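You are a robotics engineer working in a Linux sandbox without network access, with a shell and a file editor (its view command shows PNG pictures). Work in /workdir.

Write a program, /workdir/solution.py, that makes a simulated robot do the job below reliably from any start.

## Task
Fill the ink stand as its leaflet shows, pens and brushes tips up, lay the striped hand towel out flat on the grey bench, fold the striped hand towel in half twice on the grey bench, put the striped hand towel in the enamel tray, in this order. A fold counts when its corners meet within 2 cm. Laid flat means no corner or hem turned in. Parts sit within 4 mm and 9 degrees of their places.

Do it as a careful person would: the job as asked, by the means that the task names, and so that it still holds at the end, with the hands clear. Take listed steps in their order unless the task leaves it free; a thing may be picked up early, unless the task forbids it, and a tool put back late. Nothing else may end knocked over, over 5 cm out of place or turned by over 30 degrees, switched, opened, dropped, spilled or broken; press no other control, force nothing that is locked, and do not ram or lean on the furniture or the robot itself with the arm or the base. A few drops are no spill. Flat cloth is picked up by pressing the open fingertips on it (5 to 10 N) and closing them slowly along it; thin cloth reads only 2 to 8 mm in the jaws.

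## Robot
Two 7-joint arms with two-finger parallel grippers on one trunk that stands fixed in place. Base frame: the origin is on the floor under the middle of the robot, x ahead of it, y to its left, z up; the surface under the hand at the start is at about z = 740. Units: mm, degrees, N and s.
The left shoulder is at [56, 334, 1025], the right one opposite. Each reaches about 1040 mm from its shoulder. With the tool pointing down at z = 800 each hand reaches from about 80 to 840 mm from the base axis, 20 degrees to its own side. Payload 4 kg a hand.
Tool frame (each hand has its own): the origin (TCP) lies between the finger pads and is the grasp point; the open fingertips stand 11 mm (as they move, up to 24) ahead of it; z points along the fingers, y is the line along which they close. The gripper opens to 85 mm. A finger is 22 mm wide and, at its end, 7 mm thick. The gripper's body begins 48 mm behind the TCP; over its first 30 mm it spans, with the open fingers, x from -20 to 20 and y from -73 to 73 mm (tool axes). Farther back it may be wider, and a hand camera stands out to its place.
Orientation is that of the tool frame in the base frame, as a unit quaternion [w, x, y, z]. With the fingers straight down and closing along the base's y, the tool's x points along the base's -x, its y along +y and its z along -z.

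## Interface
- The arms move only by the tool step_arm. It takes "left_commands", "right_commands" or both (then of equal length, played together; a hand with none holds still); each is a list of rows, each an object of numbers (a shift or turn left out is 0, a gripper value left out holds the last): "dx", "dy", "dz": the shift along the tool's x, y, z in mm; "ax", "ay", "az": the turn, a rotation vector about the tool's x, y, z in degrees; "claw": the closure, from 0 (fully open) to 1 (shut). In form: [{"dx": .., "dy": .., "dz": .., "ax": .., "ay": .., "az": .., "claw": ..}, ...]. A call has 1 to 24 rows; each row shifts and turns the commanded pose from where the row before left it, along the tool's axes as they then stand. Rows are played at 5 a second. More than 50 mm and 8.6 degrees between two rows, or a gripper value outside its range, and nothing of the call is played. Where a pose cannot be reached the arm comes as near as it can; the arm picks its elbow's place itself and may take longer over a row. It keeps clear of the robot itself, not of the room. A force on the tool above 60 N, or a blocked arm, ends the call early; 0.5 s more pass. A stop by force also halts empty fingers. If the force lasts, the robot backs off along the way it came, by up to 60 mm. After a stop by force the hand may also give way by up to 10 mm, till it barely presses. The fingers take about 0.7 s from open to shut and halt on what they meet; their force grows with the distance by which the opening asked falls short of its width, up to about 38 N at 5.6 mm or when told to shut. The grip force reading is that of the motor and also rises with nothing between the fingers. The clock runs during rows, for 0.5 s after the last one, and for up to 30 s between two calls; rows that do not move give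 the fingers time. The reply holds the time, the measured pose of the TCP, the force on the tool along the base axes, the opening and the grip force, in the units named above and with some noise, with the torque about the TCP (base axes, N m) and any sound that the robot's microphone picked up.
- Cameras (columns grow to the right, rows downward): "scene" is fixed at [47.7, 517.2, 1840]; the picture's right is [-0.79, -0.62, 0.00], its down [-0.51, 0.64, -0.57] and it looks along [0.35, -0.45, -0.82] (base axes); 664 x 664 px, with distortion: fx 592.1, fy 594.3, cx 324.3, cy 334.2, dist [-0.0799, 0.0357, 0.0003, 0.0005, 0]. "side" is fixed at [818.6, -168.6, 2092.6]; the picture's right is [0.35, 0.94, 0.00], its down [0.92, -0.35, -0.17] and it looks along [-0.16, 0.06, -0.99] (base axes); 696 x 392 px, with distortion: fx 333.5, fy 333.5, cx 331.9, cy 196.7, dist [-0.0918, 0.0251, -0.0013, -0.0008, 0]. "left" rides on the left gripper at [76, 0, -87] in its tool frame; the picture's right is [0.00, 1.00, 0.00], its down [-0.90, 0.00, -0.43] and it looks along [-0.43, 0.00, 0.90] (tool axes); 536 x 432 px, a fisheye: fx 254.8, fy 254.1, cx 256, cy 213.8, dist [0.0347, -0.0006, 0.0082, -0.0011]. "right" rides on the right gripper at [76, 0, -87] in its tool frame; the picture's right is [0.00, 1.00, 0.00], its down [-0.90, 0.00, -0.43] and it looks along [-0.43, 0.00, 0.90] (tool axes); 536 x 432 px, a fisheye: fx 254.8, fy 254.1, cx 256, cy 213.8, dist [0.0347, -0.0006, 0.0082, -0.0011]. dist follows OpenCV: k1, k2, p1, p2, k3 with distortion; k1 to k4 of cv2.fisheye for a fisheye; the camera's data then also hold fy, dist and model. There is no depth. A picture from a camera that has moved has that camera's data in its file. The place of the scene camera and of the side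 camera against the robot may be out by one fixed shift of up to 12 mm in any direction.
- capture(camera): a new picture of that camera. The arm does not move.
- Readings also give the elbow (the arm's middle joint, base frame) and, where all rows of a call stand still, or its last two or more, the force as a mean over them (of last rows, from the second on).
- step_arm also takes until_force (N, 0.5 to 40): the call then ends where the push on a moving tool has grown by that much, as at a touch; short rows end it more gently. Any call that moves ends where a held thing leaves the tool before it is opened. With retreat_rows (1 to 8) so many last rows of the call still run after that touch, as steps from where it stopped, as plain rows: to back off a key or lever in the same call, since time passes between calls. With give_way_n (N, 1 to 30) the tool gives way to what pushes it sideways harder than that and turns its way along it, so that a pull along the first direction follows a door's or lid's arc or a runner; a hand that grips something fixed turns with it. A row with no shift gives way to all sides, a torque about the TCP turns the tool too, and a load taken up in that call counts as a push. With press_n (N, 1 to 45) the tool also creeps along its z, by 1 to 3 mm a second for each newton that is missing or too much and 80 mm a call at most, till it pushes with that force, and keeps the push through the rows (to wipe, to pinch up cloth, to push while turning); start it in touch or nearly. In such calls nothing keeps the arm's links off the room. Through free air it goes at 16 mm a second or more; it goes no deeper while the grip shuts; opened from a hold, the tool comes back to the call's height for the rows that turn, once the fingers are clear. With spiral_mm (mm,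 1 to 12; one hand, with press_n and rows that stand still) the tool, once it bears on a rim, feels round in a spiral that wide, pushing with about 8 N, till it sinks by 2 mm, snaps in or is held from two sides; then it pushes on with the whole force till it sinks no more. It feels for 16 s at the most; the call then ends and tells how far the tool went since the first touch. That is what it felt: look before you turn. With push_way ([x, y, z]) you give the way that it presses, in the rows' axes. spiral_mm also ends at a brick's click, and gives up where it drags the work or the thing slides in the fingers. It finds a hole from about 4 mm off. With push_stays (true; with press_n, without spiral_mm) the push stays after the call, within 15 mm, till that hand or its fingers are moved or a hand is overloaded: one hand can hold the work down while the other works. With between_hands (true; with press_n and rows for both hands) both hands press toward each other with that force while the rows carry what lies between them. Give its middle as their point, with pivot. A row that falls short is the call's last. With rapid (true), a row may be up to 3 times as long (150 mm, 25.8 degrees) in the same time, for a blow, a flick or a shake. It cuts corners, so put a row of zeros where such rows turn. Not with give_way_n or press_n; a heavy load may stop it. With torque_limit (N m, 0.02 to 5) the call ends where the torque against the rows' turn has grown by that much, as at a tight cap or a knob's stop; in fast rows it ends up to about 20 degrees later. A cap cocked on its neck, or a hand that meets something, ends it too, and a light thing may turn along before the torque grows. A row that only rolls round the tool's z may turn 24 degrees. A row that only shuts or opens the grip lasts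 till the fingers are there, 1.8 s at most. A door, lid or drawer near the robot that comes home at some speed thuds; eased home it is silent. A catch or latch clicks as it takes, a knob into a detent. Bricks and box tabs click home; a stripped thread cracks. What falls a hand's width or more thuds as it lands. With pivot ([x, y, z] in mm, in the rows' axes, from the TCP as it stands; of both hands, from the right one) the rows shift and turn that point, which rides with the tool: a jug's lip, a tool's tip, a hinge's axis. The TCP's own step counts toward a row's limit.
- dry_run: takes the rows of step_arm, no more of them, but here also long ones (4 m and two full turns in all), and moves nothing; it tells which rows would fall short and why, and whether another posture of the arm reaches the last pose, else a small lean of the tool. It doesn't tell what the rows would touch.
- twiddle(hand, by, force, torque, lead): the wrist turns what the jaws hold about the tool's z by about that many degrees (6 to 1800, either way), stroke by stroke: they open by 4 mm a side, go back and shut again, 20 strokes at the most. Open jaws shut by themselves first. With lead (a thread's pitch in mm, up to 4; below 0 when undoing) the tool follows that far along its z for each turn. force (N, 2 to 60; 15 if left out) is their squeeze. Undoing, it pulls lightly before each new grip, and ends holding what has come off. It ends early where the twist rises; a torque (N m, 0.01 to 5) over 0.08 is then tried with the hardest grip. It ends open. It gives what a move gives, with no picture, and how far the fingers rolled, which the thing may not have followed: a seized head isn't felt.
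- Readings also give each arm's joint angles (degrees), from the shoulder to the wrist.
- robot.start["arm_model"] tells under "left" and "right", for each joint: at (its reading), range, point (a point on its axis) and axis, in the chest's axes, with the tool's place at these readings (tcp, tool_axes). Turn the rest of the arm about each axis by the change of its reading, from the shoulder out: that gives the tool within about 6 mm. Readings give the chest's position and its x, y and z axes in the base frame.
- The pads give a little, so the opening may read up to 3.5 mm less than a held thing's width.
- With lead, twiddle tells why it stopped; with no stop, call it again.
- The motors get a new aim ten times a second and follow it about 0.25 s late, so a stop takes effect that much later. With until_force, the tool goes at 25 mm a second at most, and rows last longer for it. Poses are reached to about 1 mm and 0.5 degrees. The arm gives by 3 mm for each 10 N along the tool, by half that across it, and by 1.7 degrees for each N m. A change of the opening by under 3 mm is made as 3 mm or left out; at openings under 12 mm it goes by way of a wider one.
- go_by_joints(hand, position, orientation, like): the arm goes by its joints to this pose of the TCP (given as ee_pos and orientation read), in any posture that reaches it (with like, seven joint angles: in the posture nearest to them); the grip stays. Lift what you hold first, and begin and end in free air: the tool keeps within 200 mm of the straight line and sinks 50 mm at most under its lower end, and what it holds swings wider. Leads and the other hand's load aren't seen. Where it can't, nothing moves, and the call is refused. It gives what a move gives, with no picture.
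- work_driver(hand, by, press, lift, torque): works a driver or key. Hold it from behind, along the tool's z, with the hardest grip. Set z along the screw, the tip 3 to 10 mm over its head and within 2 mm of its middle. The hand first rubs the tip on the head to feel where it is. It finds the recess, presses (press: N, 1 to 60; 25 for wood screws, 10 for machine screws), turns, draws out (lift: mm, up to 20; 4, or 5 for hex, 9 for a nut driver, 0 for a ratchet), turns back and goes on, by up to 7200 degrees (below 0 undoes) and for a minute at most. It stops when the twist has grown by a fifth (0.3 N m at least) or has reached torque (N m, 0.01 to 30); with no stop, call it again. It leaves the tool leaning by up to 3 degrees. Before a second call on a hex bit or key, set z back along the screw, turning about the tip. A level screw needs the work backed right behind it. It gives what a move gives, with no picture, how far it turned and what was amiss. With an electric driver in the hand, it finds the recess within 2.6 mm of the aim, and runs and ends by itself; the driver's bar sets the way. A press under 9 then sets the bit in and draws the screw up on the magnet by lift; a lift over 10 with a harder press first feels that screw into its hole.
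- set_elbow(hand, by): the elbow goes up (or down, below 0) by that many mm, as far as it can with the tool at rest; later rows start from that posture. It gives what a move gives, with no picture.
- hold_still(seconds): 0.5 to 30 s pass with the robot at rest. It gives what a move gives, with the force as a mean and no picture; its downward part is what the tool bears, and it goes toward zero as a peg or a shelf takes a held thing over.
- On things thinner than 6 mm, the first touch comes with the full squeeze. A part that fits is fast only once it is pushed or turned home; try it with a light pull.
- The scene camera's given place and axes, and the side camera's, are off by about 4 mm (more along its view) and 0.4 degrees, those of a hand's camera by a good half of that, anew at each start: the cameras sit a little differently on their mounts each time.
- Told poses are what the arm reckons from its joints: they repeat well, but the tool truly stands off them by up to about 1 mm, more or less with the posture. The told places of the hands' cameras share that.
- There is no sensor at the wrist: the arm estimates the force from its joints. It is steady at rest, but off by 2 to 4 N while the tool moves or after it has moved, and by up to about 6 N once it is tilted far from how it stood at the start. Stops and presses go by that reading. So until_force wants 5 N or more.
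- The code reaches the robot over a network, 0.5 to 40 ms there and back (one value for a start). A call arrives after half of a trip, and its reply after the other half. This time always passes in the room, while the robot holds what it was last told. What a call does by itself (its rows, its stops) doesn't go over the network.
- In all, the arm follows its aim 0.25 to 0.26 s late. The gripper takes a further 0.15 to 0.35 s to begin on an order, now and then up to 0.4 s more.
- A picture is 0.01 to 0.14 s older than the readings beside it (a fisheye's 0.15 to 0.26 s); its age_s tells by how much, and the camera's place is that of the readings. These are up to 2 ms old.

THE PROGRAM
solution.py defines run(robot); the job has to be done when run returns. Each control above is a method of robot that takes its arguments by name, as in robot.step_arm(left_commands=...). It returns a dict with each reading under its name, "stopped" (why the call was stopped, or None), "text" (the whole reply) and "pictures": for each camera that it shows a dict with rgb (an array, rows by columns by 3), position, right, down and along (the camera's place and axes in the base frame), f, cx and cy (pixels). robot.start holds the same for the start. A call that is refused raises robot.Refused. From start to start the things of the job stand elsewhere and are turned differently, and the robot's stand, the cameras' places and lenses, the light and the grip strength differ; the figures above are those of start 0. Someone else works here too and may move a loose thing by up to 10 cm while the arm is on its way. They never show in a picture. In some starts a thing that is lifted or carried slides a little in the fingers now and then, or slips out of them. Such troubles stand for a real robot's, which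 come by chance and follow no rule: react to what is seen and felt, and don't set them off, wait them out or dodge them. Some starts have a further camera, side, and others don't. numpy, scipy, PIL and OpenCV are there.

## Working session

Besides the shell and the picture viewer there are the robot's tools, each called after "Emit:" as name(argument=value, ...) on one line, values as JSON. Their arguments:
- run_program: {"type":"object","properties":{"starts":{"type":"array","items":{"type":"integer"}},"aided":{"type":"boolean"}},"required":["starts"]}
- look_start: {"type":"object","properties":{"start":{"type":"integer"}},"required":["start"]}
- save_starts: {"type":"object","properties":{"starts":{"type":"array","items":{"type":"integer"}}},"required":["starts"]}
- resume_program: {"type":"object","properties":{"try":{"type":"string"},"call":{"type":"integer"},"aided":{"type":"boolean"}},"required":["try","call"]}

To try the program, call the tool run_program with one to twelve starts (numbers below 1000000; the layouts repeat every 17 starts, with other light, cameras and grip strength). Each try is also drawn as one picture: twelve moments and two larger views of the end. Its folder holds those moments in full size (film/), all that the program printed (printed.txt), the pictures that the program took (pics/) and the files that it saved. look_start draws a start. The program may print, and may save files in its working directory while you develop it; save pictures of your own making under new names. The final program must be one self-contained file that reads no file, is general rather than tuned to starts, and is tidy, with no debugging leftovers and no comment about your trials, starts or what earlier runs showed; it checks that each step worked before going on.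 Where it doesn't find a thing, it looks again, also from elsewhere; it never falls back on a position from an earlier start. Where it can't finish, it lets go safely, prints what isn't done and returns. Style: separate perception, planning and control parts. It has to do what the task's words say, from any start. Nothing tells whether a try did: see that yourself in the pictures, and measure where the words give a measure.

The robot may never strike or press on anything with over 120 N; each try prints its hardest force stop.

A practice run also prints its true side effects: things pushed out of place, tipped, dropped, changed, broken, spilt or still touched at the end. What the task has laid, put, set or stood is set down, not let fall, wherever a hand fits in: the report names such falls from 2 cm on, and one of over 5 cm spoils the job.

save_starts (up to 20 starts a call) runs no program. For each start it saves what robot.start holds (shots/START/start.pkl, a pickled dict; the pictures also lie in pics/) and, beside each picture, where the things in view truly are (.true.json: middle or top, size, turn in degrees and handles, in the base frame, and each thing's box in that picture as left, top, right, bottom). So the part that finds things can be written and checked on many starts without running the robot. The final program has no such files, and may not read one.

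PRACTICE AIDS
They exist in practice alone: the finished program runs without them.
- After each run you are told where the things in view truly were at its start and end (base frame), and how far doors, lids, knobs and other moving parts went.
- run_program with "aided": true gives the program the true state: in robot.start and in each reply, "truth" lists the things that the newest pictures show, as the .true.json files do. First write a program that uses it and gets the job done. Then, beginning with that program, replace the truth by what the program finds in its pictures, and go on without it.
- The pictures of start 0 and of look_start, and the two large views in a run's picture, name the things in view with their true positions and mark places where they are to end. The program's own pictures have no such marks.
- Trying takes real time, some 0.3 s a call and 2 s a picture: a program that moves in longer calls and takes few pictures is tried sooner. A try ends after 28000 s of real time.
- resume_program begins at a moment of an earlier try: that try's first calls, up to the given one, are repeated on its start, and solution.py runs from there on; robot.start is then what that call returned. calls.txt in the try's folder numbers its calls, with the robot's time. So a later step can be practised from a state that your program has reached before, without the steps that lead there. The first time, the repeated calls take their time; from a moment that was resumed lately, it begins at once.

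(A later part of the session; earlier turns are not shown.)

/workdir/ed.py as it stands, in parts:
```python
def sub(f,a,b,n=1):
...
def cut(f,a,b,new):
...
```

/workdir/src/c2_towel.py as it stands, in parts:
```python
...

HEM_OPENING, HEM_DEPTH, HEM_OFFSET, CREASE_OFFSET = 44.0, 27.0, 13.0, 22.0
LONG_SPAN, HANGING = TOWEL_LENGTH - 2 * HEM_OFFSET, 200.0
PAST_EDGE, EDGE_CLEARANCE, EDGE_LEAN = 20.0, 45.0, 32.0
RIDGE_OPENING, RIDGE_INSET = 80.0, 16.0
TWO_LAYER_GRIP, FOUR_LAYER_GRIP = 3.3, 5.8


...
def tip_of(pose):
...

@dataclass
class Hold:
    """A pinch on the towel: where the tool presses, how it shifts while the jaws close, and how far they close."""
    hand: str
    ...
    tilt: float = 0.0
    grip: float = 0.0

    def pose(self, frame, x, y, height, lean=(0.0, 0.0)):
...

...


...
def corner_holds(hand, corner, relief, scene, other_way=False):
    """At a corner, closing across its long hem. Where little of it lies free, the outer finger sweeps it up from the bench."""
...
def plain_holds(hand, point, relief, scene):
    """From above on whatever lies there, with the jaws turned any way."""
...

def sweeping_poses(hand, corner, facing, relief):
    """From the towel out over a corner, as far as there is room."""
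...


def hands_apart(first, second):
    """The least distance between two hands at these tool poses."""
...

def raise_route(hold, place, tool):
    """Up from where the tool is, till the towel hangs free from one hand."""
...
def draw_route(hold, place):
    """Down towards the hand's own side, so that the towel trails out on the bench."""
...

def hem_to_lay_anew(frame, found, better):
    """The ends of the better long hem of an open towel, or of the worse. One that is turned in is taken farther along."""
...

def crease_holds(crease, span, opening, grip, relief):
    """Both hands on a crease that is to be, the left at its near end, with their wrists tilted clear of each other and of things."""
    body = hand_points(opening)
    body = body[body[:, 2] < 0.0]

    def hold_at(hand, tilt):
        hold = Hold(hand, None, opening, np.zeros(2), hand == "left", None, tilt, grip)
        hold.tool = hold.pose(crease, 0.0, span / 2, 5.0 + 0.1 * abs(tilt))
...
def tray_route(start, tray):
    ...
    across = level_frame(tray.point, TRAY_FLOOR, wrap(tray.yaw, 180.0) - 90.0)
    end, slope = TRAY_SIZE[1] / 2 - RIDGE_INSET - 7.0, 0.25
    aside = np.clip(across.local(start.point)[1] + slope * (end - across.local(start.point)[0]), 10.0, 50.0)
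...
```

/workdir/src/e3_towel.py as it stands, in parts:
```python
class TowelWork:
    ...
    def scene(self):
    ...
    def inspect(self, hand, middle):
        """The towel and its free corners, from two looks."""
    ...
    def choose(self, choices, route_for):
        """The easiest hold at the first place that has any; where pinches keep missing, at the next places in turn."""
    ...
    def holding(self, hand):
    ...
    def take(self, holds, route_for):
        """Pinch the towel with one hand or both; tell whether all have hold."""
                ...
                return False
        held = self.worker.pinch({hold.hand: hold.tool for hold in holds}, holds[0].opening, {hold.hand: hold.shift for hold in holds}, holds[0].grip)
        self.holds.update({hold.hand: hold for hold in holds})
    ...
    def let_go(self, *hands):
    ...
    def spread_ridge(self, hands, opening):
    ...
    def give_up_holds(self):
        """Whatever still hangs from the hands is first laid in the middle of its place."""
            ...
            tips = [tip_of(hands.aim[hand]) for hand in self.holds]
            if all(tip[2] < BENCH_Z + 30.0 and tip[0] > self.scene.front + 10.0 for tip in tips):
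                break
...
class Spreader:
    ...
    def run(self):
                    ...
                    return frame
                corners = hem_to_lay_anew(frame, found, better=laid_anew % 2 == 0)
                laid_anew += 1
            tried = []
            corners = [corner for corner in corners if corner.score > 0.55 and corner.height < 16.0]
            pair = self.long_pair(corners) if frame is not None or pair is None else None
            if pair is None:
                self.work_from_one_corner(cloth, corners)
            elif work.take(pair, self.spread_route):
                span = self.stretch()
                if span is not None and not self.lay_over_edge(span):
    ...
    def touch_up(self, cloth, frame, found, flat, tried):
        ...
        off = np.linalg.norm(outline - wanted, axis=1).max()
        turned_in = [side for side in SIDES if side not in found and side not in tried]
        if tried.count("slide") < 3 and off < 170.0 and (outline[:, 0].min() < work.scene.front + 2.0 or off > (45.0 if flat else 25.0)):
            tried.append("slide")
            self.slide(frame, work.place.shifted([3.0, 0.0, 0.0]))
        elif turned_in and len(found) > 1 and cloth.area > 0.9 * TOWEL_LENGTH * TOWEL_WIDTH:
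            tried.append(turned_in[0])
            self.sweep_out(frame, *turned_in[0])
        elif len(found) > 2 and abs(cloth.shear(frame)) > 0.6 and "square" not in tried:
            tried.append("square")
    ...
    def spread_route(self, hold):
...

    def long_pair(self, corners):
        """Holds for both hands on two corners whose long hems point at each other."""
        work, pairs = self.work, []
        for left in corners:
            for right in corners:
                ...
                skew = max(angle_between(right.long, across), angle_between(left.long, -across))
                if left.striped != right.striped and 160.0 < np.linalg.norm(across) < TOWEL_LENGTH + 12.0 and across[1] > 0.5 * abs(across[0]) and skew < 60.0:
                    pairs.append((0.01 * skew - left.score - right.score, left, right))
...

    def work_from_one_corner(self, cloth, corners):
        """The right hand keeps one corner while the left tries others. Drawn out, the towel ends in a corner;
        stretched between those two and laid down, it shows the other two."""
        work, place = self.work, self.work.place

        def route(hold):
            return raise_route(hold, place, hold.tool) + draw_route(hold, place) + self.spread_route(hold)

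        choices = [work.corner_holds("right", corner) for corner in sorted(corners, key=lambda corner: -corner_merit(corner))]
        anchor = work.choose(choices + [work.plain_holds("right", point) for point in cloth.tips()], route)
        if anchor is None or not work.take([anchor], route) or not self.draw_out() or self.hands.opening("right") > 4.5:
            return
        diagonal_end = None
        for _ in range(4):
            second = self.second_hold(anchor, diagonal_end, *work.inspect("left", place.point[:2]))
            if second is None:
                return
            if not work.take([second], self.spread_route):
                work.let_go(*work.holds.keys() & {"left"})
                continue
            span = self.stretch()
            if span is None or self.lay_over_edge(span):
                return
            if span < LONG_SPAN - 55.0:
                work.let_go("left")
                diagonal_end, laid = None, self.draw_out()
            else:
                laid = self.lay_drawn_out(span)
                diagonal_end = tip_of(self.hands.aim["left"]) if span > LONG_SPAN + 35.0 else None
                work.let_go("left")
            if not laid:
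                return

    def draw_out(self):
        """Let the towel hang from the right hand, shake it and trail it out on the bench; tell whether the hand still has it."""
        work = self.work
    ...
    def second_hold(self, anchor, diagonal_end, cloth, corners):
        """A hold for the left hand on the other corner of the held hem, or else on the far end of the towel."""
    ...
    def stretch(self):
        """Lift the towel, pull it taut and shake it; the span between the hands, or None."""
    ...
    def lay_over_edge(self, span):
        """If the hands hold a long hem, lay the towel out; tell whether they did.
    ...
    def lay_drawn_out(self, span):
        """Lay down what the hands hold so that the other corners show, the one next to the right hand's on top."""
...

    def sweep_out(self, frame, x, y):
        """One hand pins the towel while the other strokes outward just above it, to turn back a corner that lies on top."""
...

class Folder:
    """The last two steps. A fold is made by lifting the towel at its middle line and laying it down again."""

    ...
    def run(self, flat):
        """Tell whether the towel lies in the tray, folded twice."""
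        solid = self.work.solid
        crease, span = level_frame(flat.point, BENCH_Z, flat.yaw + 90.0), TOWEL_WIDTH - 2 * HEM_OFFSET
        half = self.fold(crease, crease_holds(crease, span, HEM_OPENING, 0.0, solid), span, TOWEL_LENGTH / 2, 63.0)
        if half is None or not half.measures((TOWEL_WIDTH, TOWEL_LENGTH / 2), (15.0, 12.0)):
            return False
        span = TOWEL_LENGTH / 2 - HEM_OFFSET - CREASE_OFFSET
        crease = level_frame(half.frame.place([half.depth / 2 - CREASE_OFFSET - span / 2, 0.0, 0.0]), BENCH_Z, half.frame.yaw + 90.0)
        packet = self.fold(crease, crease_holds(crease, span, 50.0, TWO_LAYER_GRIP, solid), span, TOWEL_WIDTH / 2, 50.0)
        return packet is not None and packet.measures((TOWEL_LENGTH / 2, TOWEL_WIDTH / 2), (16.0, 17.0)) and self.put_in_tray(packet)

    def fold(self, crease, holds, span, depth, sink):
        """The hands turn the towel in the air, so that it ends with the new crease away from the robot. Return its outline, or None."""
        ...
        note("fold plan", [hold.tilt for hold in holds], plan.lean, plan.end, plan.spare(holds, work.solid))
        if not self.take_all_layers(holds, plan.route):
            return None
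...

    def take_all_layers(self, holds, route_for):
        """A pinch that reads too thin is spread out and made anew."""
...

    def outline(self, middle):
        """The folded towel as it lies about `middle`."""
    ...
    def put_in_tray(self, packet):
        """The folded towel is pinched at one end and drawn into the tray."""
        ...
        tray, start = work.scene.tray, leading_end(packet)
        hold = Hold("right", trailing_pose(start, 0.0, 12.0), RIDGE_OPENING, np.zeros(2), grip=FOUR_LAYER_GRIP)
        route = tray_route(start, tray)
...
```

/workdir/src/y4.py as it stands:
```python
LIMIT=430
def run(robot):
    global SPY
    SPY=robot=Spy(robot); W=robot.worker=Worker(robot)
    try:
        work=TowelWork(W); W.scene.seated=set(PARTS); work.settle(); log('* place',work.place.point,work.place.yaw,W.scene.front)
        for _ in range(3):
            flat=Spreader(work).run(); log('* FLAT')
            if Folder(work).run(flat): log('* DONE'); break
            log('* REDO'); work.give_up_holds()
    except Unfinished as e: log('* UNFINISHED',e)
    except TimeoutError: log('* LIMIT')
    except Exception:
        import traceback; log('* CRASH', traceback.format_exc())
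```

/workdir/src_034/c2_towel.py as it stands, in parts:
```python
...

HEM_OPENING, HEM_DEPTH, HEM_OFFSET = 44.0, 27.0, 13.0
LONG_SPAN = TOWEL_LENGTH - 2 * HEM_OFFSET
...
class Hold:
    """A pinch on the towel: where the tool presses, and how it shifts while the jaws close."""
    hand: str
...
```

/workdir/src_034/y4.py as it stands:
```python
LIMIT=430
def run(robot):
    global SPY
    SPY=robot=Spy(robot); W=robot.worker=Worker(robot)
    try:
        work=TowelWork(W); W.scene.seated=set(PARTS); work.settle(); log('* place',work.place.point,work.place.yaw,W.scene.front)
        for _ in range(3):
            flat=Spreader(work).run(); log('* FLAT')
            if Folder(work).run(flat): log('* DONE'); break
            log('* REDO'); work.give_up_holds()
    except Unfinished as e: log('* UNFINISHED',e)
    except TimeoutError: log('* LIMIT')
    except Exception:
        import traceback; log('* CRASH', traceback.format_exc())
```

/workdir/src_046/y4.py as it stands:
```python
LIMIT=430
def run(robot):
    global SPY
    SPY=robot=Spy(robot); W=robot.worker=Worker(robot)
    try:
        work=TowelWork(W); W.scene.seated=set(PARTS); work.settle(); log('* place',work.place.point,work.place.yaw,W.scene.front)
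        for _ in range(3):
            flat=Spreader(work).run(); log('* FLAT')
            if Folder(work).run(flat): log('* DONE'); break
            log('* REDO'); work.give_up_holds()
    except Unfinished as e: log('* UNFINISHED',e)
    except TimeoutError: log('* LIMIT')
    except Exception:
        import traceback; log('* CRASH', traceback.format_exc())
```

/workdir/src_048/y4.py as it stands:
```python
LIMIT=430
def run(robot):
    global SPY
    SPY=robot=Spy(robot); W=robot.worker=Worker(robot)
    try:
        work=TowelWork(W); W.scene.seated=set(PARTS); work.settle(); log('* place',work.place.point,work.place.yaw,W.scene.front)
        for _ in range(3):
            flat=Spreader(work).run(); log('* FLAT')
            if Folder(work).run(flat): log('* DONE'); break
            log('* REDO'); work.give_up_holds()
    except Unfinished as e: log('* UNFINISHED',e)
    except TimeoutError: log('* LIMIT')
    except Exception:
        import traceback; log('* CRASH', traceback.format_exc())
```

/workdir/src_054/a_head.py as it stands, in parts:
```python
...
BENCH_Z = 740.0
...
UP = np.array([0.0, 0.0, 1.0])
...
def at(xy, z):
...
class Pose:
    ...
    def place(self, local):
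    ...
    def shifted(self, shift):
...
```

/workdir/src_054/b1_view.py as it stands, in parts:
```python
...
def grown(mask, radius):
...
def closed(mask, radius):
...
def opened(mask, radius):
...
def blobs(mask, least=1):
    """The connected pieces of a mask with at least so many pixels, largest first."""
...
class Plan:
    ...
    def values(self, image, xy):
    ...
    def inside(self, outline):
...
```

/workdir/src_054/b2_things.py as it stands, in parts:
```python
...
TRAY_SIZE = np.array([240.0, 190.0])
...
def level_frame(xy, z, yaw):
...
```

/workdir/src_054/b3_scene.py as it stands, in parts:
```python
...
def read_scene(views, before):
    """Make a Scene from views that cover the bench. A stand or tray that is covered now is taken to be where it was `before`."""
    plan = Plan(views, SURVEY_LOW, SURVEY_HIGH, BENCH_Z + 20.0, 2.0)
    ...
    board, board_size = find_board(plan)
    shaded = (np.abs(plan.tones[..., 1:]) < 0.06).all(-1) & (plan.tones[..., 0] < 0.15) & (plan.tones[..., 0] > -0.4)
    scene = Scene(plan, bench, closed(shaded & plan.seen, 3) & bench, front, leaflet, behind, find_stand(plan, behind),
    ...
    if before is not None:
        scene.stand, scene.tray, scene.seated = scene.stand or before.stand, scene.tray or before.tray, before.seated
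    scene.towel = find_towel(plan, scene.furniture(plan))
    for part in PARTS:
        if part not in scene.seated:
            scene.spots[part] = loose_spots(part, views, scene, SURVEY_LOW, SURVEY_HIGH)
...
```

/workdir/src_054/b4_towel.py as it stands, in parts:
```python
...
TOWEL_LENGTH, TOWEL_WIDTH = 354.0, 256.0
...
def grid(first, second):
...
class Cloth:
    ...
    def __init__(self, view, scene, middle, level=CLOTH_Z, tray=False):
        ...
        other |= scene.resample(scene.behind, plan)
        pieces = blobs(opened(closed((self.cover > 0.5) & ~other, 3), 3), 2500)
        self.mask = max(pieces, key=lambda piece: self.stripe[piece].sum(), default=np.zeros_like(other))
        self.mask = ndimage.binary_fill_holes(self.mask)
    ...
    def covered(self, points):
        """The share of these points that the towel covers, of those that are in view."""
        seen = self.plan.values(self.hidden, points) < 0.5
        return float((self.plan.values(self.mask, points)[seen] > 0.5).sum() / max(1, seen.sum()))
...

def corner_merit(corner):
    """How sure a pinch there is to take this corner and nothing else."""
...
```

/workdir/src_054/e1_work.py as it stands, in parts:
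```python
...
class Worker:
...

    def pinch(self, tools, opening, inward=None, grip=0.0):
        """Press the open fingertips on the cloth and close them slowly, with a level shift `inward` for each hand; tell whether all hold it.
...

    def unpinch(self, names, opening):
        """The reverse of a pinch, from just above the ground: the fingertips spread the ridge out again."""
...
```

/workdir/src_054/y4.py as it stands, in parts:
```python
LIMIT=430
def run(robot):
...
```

```bash
cd /workdir; cat > /tmp/e4.py <<'EOF'
from ed import *
cut('e1_work','    def pinch(self','    def unpinch','''    def pinch(self, tools, opening, inward, layered):
        """Press the open fingertips on the cloth and close them slowly, with a level shift `inward` for each hand; tell whether all hold it.

        Where the cloth lies `layered` they press harder, so that the lower layers come along.
        """
        hands, press = self.hands, 15.0 if layered else 9.0
        hands.follow({hand: [tool] for hand, tool in tools.items()}, until_force=10.0)
        hands.stay(tools, 5, press_n=press)
        last = 14.0 if layered else 0.0
        openings = [*np.linspace(opening, last, int((opening - last) / 6.1) + 2)[1:], *[0.0] * layered]
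        paths = {hand: [hands.aim[hand].shifted(at(inward[hand], 0.0) * (1.0 - width / opening)) for width in openings] for hand in tools}
        hands.play(paths, openings, press_n=press)
        if not layered and max(hands.opening(hand) for hand in tools) > 4.5:
            hands.stay(tools, 4, opening=0.0, press_n=3.0)
        hands.follow({hand: [hands.aim[hand].shifted(UP * 12.0)] for hand in tools})
        hands.forget_press(tools)
        return all(map(self.has_cloth, tools))

    def has_cloth(self, hand):
        return 0.5 < self.hands.opening(hand) < 30.0

''')
sub('c2_towel','HEM_OPENING, HEM_DEPTH, HEM_OFFSET, CREASE_OFFSET = 44.0, 27.0, 13.0, 22.0','HEM_OPENING, HEM_DEPTH, HEM_OFFSET = 44.0, 27.0, 13.0')
sub('c2_towel','RIDGE_OPENING, RIDGE_INSET = 80.0, 16.0\nTWO_LAYER_GRIP, FOUR_LAYER_GRIP = 3.3, 5.8\n','RIDGE_OPENING, RIDGE_INSET = 80.0, 32.0\n')
sub('c2_towel','where the tool presses, how it shifts while the jaws close, and how far they close."""','where the tool presses, and how it shifts while the jaws close."""')
sub('c2_towel','    grip: float = 0.0\n','    layered: bool = False\n')
sub('c2_towel','def crease_holds(crease, span, opening, grip, relief):','def crease_holds(crease, span, layered, relief):')
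sub('c2_towel','''    body = hand_points(opening)
    body = body[body[:, 2] < 0.0]

    def hold_at''','''    opening = HEM_OPENING + 6.0 * layered
    body = hand_points(opening)
    body = body[body[:, 2] < 0.0]

    def hold_at''')
sub('c2_towel','None, tilt, grip)','None, tilt, layered)')
sub('c2_towel','end, slope = TRAY_SIZE[1] / 2 - RIDGE_INSET - 7.0, 0.25','end, slope = TRAY_SIZE[1] / 2 - 25.0, 0.25')
cut('c2_towel','def sweeping_poses','def hands_apart','')
cut('c2_towel','def hem_to_lay_anew','@dataclass\nclass Drape','''def hem_to_lay_anew(cloth, frame, found, better):
    """The ends of the better long hem of an open towel, or of the worse. One that is turned in is taken where the hem begins."""
    far, near = (((x, 1) in found) + ((x, -1) in found) for x in (1, -1))
    x, ends = 1 if far == near or (far > near) == better else -1, []
    for y in (1, -1):
        end = corner_of(frame, x, y)
        along = next((along for along in np.arange(0.0, 100.0, 6.0) if cloth.covered(end.inside(along + grid([4.0, 24.0], [0.0])[:, :1], 9.0)) == 1.0), 36.0)
        end.point, end.striped = found[x, y].point if (x, y) in found else end.inside(along, 0.0), y > 0
        ends.append(end)
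    return ends


''')
sub('e3_towel','{hold.hand: hold.shift for hold in holds}, holds[0].grip)','{hold.hand: hold.shift for hold in holds}, holds[0].layered)')
cut('e3_towel','        turned_in = [side','        if tried.count','')
cut('e3_towel','        elif turned_in and','        elif len(found) > 2','')
cut('e3_towel','    def sweep_out','\nclass Folder','')
sub('e3_towel','corners = hem_to_lay_anew(frame, found, better=laid_anew % 2 == 0)','corners = hem_to_lay_anew(cloth, frame, found, better=laid_anew % 3 == (2 if cloth.area > 0.93 * TOWEL_LENGTH * TOWEL_WIDTH else 0))')
cut('e3_towel','        solid = self.work.solid\n        crease','    def fold(self','''        solid = self.work.solid
        crease, span = level_frame(flat.point, BENCH_Z, flat.yaw + 90.0), TOWEL_WIDTH - 2 * HEM_OFFSET
        half = self.fold(crease, crease_holds(crease, span, False, solid), span, TOWEL_LENGTH / 2, 63.0)
        if half is None or not half.measures((TOWEL_WIDTH, TOWEL_LENGTH / 2), (15.0, 12.0)):
            return False
        crease, span = level_frame(half.frame.place([1.0, 0.0, 0.0]), BENCH_Z, half.frame.yaw + 90.0), half.depth - 2 * HEM_OFFSET
        packet = self.fold(crease, crease_holds(crease, span, True, solid), span, TOWEL_WIDTH / 2, 50.0)
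        return packet is not None and packet.measures((TOWEL_LENGTH / 2, TOWEL_WIDTH / 2), (16.0, 17.0)) and self.put_in_tray(packet)

''')
cut('e3_towel','    def take_all_layers','    def outline','''    def take_ridge(self, holds, route_for):
        """A pinch that missed is made anew; if it keeps missing, the ridge is spread out again."""
        work, opening = self.work, holds[0].opening
        for _ in range(4):
            if work.take(holds, route_for):
                return True
            if any(hold.hand not in work.holds for hold in holds):
                break
            holds = [hold for hold in holds if not work.holding(hold.hand)]
            work.spread_ridge([hold.hand for hold in holds], opening)
        work.spread_ridge(list(work.holds), opening)
        return False

''')
sub('e3_towel','take_all_layers','take_ridge',0)
sub('e3_towel','np.zeros(2), grip=FOUR_LAYER_GRIP)','np.zeros(2), layered=True)')
# perception
sub('b4_towel','''        pieces = blobs(opened(closed((self.cover > 0.5) & ~other, 3), 3), 2500)
''','''        cloth = opened(closed((self.cover > 0.5) & ~other, 3), 3)
        pieces = blobs(cloth & grown(cloth & (plan.xy[..., 0] > scene.front + 8.0), 23), 2500)
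''')
sub('b4_towel','seen = self.plan.values(self.hidden, points) < 0.5','seen = self.plan.values(~self.hidden, points) > 0.5')
sub('b3_scene','(plan.tones[..., 0] < 0.15) & (plan.tones[..., 0] > -0.4)','(plan.tones[..., 0] < 0.27) & (plan.tones[..., 0] > -0.4)')
sub('b3_scene','''before.tray, before.seated
''','''before.tray, before.seated
        if board is None:
            scene.board, scene.board_size = before.board, before.board_size
''')
sub('b3_scene','A stand or tray that is covered now is taken to be where it was `before`.','A stand, tray or board that does not show now is taken to be where it was `before`.')
EOF
python3 /tmp/e4.py; grep -n "def values" -A12 src/b1_view.py; grep -n "class View" -A45 src/b1_view.py; ./mk.sh; python3 k11.py; python3 k15.py
```

```text
181:    def values(self, image, xy):
182-        return View.sample(image.astype(np.float32), self.cells(xy))
183-
184-    def area(self, mask):
185-        return float(mask.sum()) * self.cell ** 2
186-
187-    def inside(self, outline):
188-        mask = np.zeros(self.seen.shape, np.uint8)
189-        cv2.fillPoly(mask, [np.int32(np.round(self.cells(outline)))], 1)
190-        return mask > 0
191-
192-    def near(self, point, radius):
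193-        return np.linalg.norm(self.xy - np.asarray(point, float)[:2], axis=-1) < radius
57:class View:
58-    """A hand camera's picture, with its colours taken relative to the bench.
59-
60-    `tones` holds for each pixel the log brightness, log red/green and log blue/green, all
61-    zero on the bench, so they do not depend on the light or on the camera's colour cast.
62-    """
63-
64-    def __init__(self, picture, tool, opening, mount_error=None, bench_tone=None):
65-        self.tool = tool
66-        self.focal = np.array([picture["f"], picture["fy"]], float)
67-        self.centre = np.array([picture["cx"], picture["cy"]], float)
68-        self.dist = np.array(picture["dist"], float)
69-        axes = np.array([picture["right"], picture["down"], picture["along"]], float).T
70-        self.told = Pose(np.array(picture["position"], float), axes)
71-        self.camera = self.corrected(np.zeros(6) if mount_error is None else mount_error)
72-        self.rgb = np.asarray(picture["rgb"])
73-        self.valid = self._unobstructed(opening)
74-        self.tones, self.bench_tone = self._relative_tones(bench_tone)
75-
76-    def corrected(self, mount_error):
77-        """The camera's frame, given the shift and turn of its mount (camera axes)."""
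78-        return Pose(self.told.place(mount_error[:3]), self.told.axes @ turn(mount_error[3:]))
79-
80-    def project(self, points, camera=None):
81-        local = (camera or self.camera).local(points)
82-        radius = np.hypot(local[..., 0], local[..., 1]) + 1e-9
83-        angle = np.arctan2(radius, local[..., 2])
84-        bent = angle * np.polyval([*self.dist[::-1], 1.0], angle * angle)
85-        return local[..., :2] * (bent / radius)[..., None] * self.focal + self.centre
86-
87-    def rays(self, pixels):
88-        plane = (np.asarray(pixels, float) - self.centre) / self.focal
89-        bent = np.linalg.norm(plane, axis=-1) + 1e-9
90-        angle = bent.copy()
91-        for _ in range(4):
92-            angle = bent / np.polyval([*self.dist[::-1], 1.0], angle * angle)
93-        local = np.concatenate([plane * (np.sin(angle) / bent)[..., None], np.cos(angle)[..., None]], -1)
94-        return local @ self.camera.axes.T
95-
96-    def on_level(self, pixels, z):
97-        """Where the rays of these pixels meet the level z."""
98-        rays = self.rays(pixels)
99-        return self.camera.point + rays * ((z - self.camera.point[2]) / np.minimum(rays[..., 2], -1e-3))[..., None]
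100-
101-    @staticmethod
102-    def sample(image, pixels):
undefined note in reach 1955
undefined note in calibrate 2123
undefined note in examine 2137
undefined note in seat 2177
undefined note in has_slid 2254
undefined note in insert 2260
undefined note in lower_bottle 2286
undefined note in lower_pen 2297
undefined note in check 2318
undefined note in inspect 2385
undefined note in take 2424
undefined note in run 2489
undefined note in stretch 2598
undefined note in lay_over_edge 2613
undefined note in trails_open 2635
undefined note in drag 2646
undefined note in fold 2688
undefined note in outline 2717
undefined note in put_in_tray 2739
undefined note in put_towel_away 2756
unused defs []
unused consts []
odd attrs ['Refused', 'capture', 'fun', 'go_by_joints', 'hold_still', 'step_arm', 'x']
196.0 [ 361.   -115.19  740.  ] 0.0
411 0.5755208333333334 0.12426758 0.9947704 True Pose(point=array([ 225.99, -127.27,  740.  ]), axes=array([[ 1., -0.,  0.],
       [ 0.,  1.,  0.],
       [ 0.,  0.,  1.]]))
438 0.5764918785310734 -1.308136 0.9945584 True Pose(point=array([ 225.51, -119.85,  740.  ]), axes=array([[ 1.  ,  0.02,  0.  ],
       [-0.02,  1.  , -0.  ],
       [-0.  ,  0.  ,  1.  ]]))
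499 0.7096023128531074 -3.106018 0.9946781 True Pose(point=array([ 260.87, -115.22,  740.  ]), axes=array([[ 1.  ,  0.05,  0.  ],
       [-0.05,  1.  , -0.  ],
       [-0.  ,  0.  ,  1.  ]]))
508 0.7800582627118644 -3.1021118 0.99388933 True Pose(point=array([ 260.66, -116.58,  740.  ]), axes=array([[ 1.  ,  0.05,  0.  ],
       [-0.05,  1.  , -0.  ],
       [-0.  ,  0.  ,  1.  ]]))
left [342.73   8.71] [444.    13.81] True
right [ 331.93 -249.06] [ 444.   -244.19] True
```

```bash
cd /workdir; cat > /tmp/e5.py <<'EOF'
from ed import *
sub('c2_towel','''        along = next((along for along in np.arange(0.0, 100.0, 6.0) if cloth.covered(end.inside(along + grid([4.0, 24.0], [0.0])[:, :1], 9.0)) == 1.0), 36.0)
''','''        along = next((along for along in np.arange(0.0, 48.0, 4.0) if cloth.covered(end.inside(along + np.array([[-3.0], [10.0]]), 5.0)) == 1.0), 48.0)
''')
sub('e3_towel','tip[2] < BENCH_Z + 30.0 and','tip[2] < BENCH_Z + 42.0 and')
sub('e3_towel','''            corners = [corner for corner in corners if corner.score > 0.55 and corner.height < 16.0]
            pair = self.long_pair(corners) if frame is not None or pair is None else None
            if pair is None:
                self.work_from_one_corner(cloth, corners)
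            elif work.take(pair, self.spread_route):
''','''            pair = self.long_pair(corners, 160.0) if frame is not None or pair is None else None
            if pair is None:
                pair = self.work_from_one_corner(cloth, corners)
                work.give_up_holds()
            if pair is not None and work.take(pair, self.spread_route):
''')
sub('e3_towel','''    def long_pair(self, corners):
        """Holds for both hands on two corners whose long hems point at each other."""
        work, pairs = self.work, []
''','''    def long_pair(self, corners, least):
        """Holds for both hands on two corners at least so far apart, whose long hems point at each other."""
        work, pairs, corners = self.work, [], clear_corners(corners)
''')
sub('e3_towel','and 160.0 < np.linalg.norm(across)','and least < np.linalg.norm(across)')
cut('e3_towel','    def work_from_one_corner','    def draw_out','''    def work_from_one_corner(self, cloth, corners):
        """The right hand keeps one corner while the left tries others. Drawn out, the towel ends in a corner;
        stretched between those two and laid down, it shows the other two. If a whole long hem shows, return holds on that."""
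        work, place = self.work, self.work.place

        def route(hold):
            return raise_route(hold, place, hold.tool) + draw_route(hold, place) + self.spread_route(hold)

        choices = [work.corner_holds("right", corner) for corner in sorted(clear_corners(corners), key=lambda corner: -corner_merit(corner))]
        anchor = work.choose(choices + [work.plain_holds("right", point) for point in cloth.tips()], route)
        if anchor is None or not work.take([anchor], route) or not self.draw_out() or self.hands.opening("right") > 4.5:
            return None
        diagonal_end, laid_out = None, False
        for _ in range(4):
            cloth, corners = work.inspect("left", place.point[:2])
            pair = self.long_pair(corners, TOWEL_LENGTH - 25.0) if laid_out else None
            second = self.second_hold(anchor, diagonal_end, cloth, corners)
            if pair is not None or second is None:
                return pair
            if not work.take([second], self.spread_route):
                work.let_go(*work.holds.keys() & {"left"})
                continue
            span = self.stretch()
            if span is None or self.lay_over_edge(span):
                break
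            laid_out = span > LONG_SPAN - 55.0
            if laid_out and not self.lay_drawn_out(span):
                break
            diagonal_end = tip_of(self.hands.aim["left"]) if span > LONG_SPAN + 35.0 else None
            work.let_go("left")
            if not laid_out and not self.draw_out():
                break
        return None

''')
sub('b4_towel','def corner_merit','''def clear_corners(corners):
    return [corner for corner in corners if corner.score > 0.55 and corner.height < 16.0]


def corner_merit''')
EOF
python3 /tmp/e5.py; sed -i 's/LIMIT=430/LIMIT=520/' src/y4.py; ./mk.sh z_log y4; python3 k11.py | grep -v 'note in'
```

```text
unused defs []
unused consts []
odd attrs ['_getframe', 'basename', 'co_name', 'f_code', 'f_locals', 'findall', 'format_exc', 'fun', 'getcwd', 'go_by_joints', 'hold_still', 'path', 'time', 'x']
```

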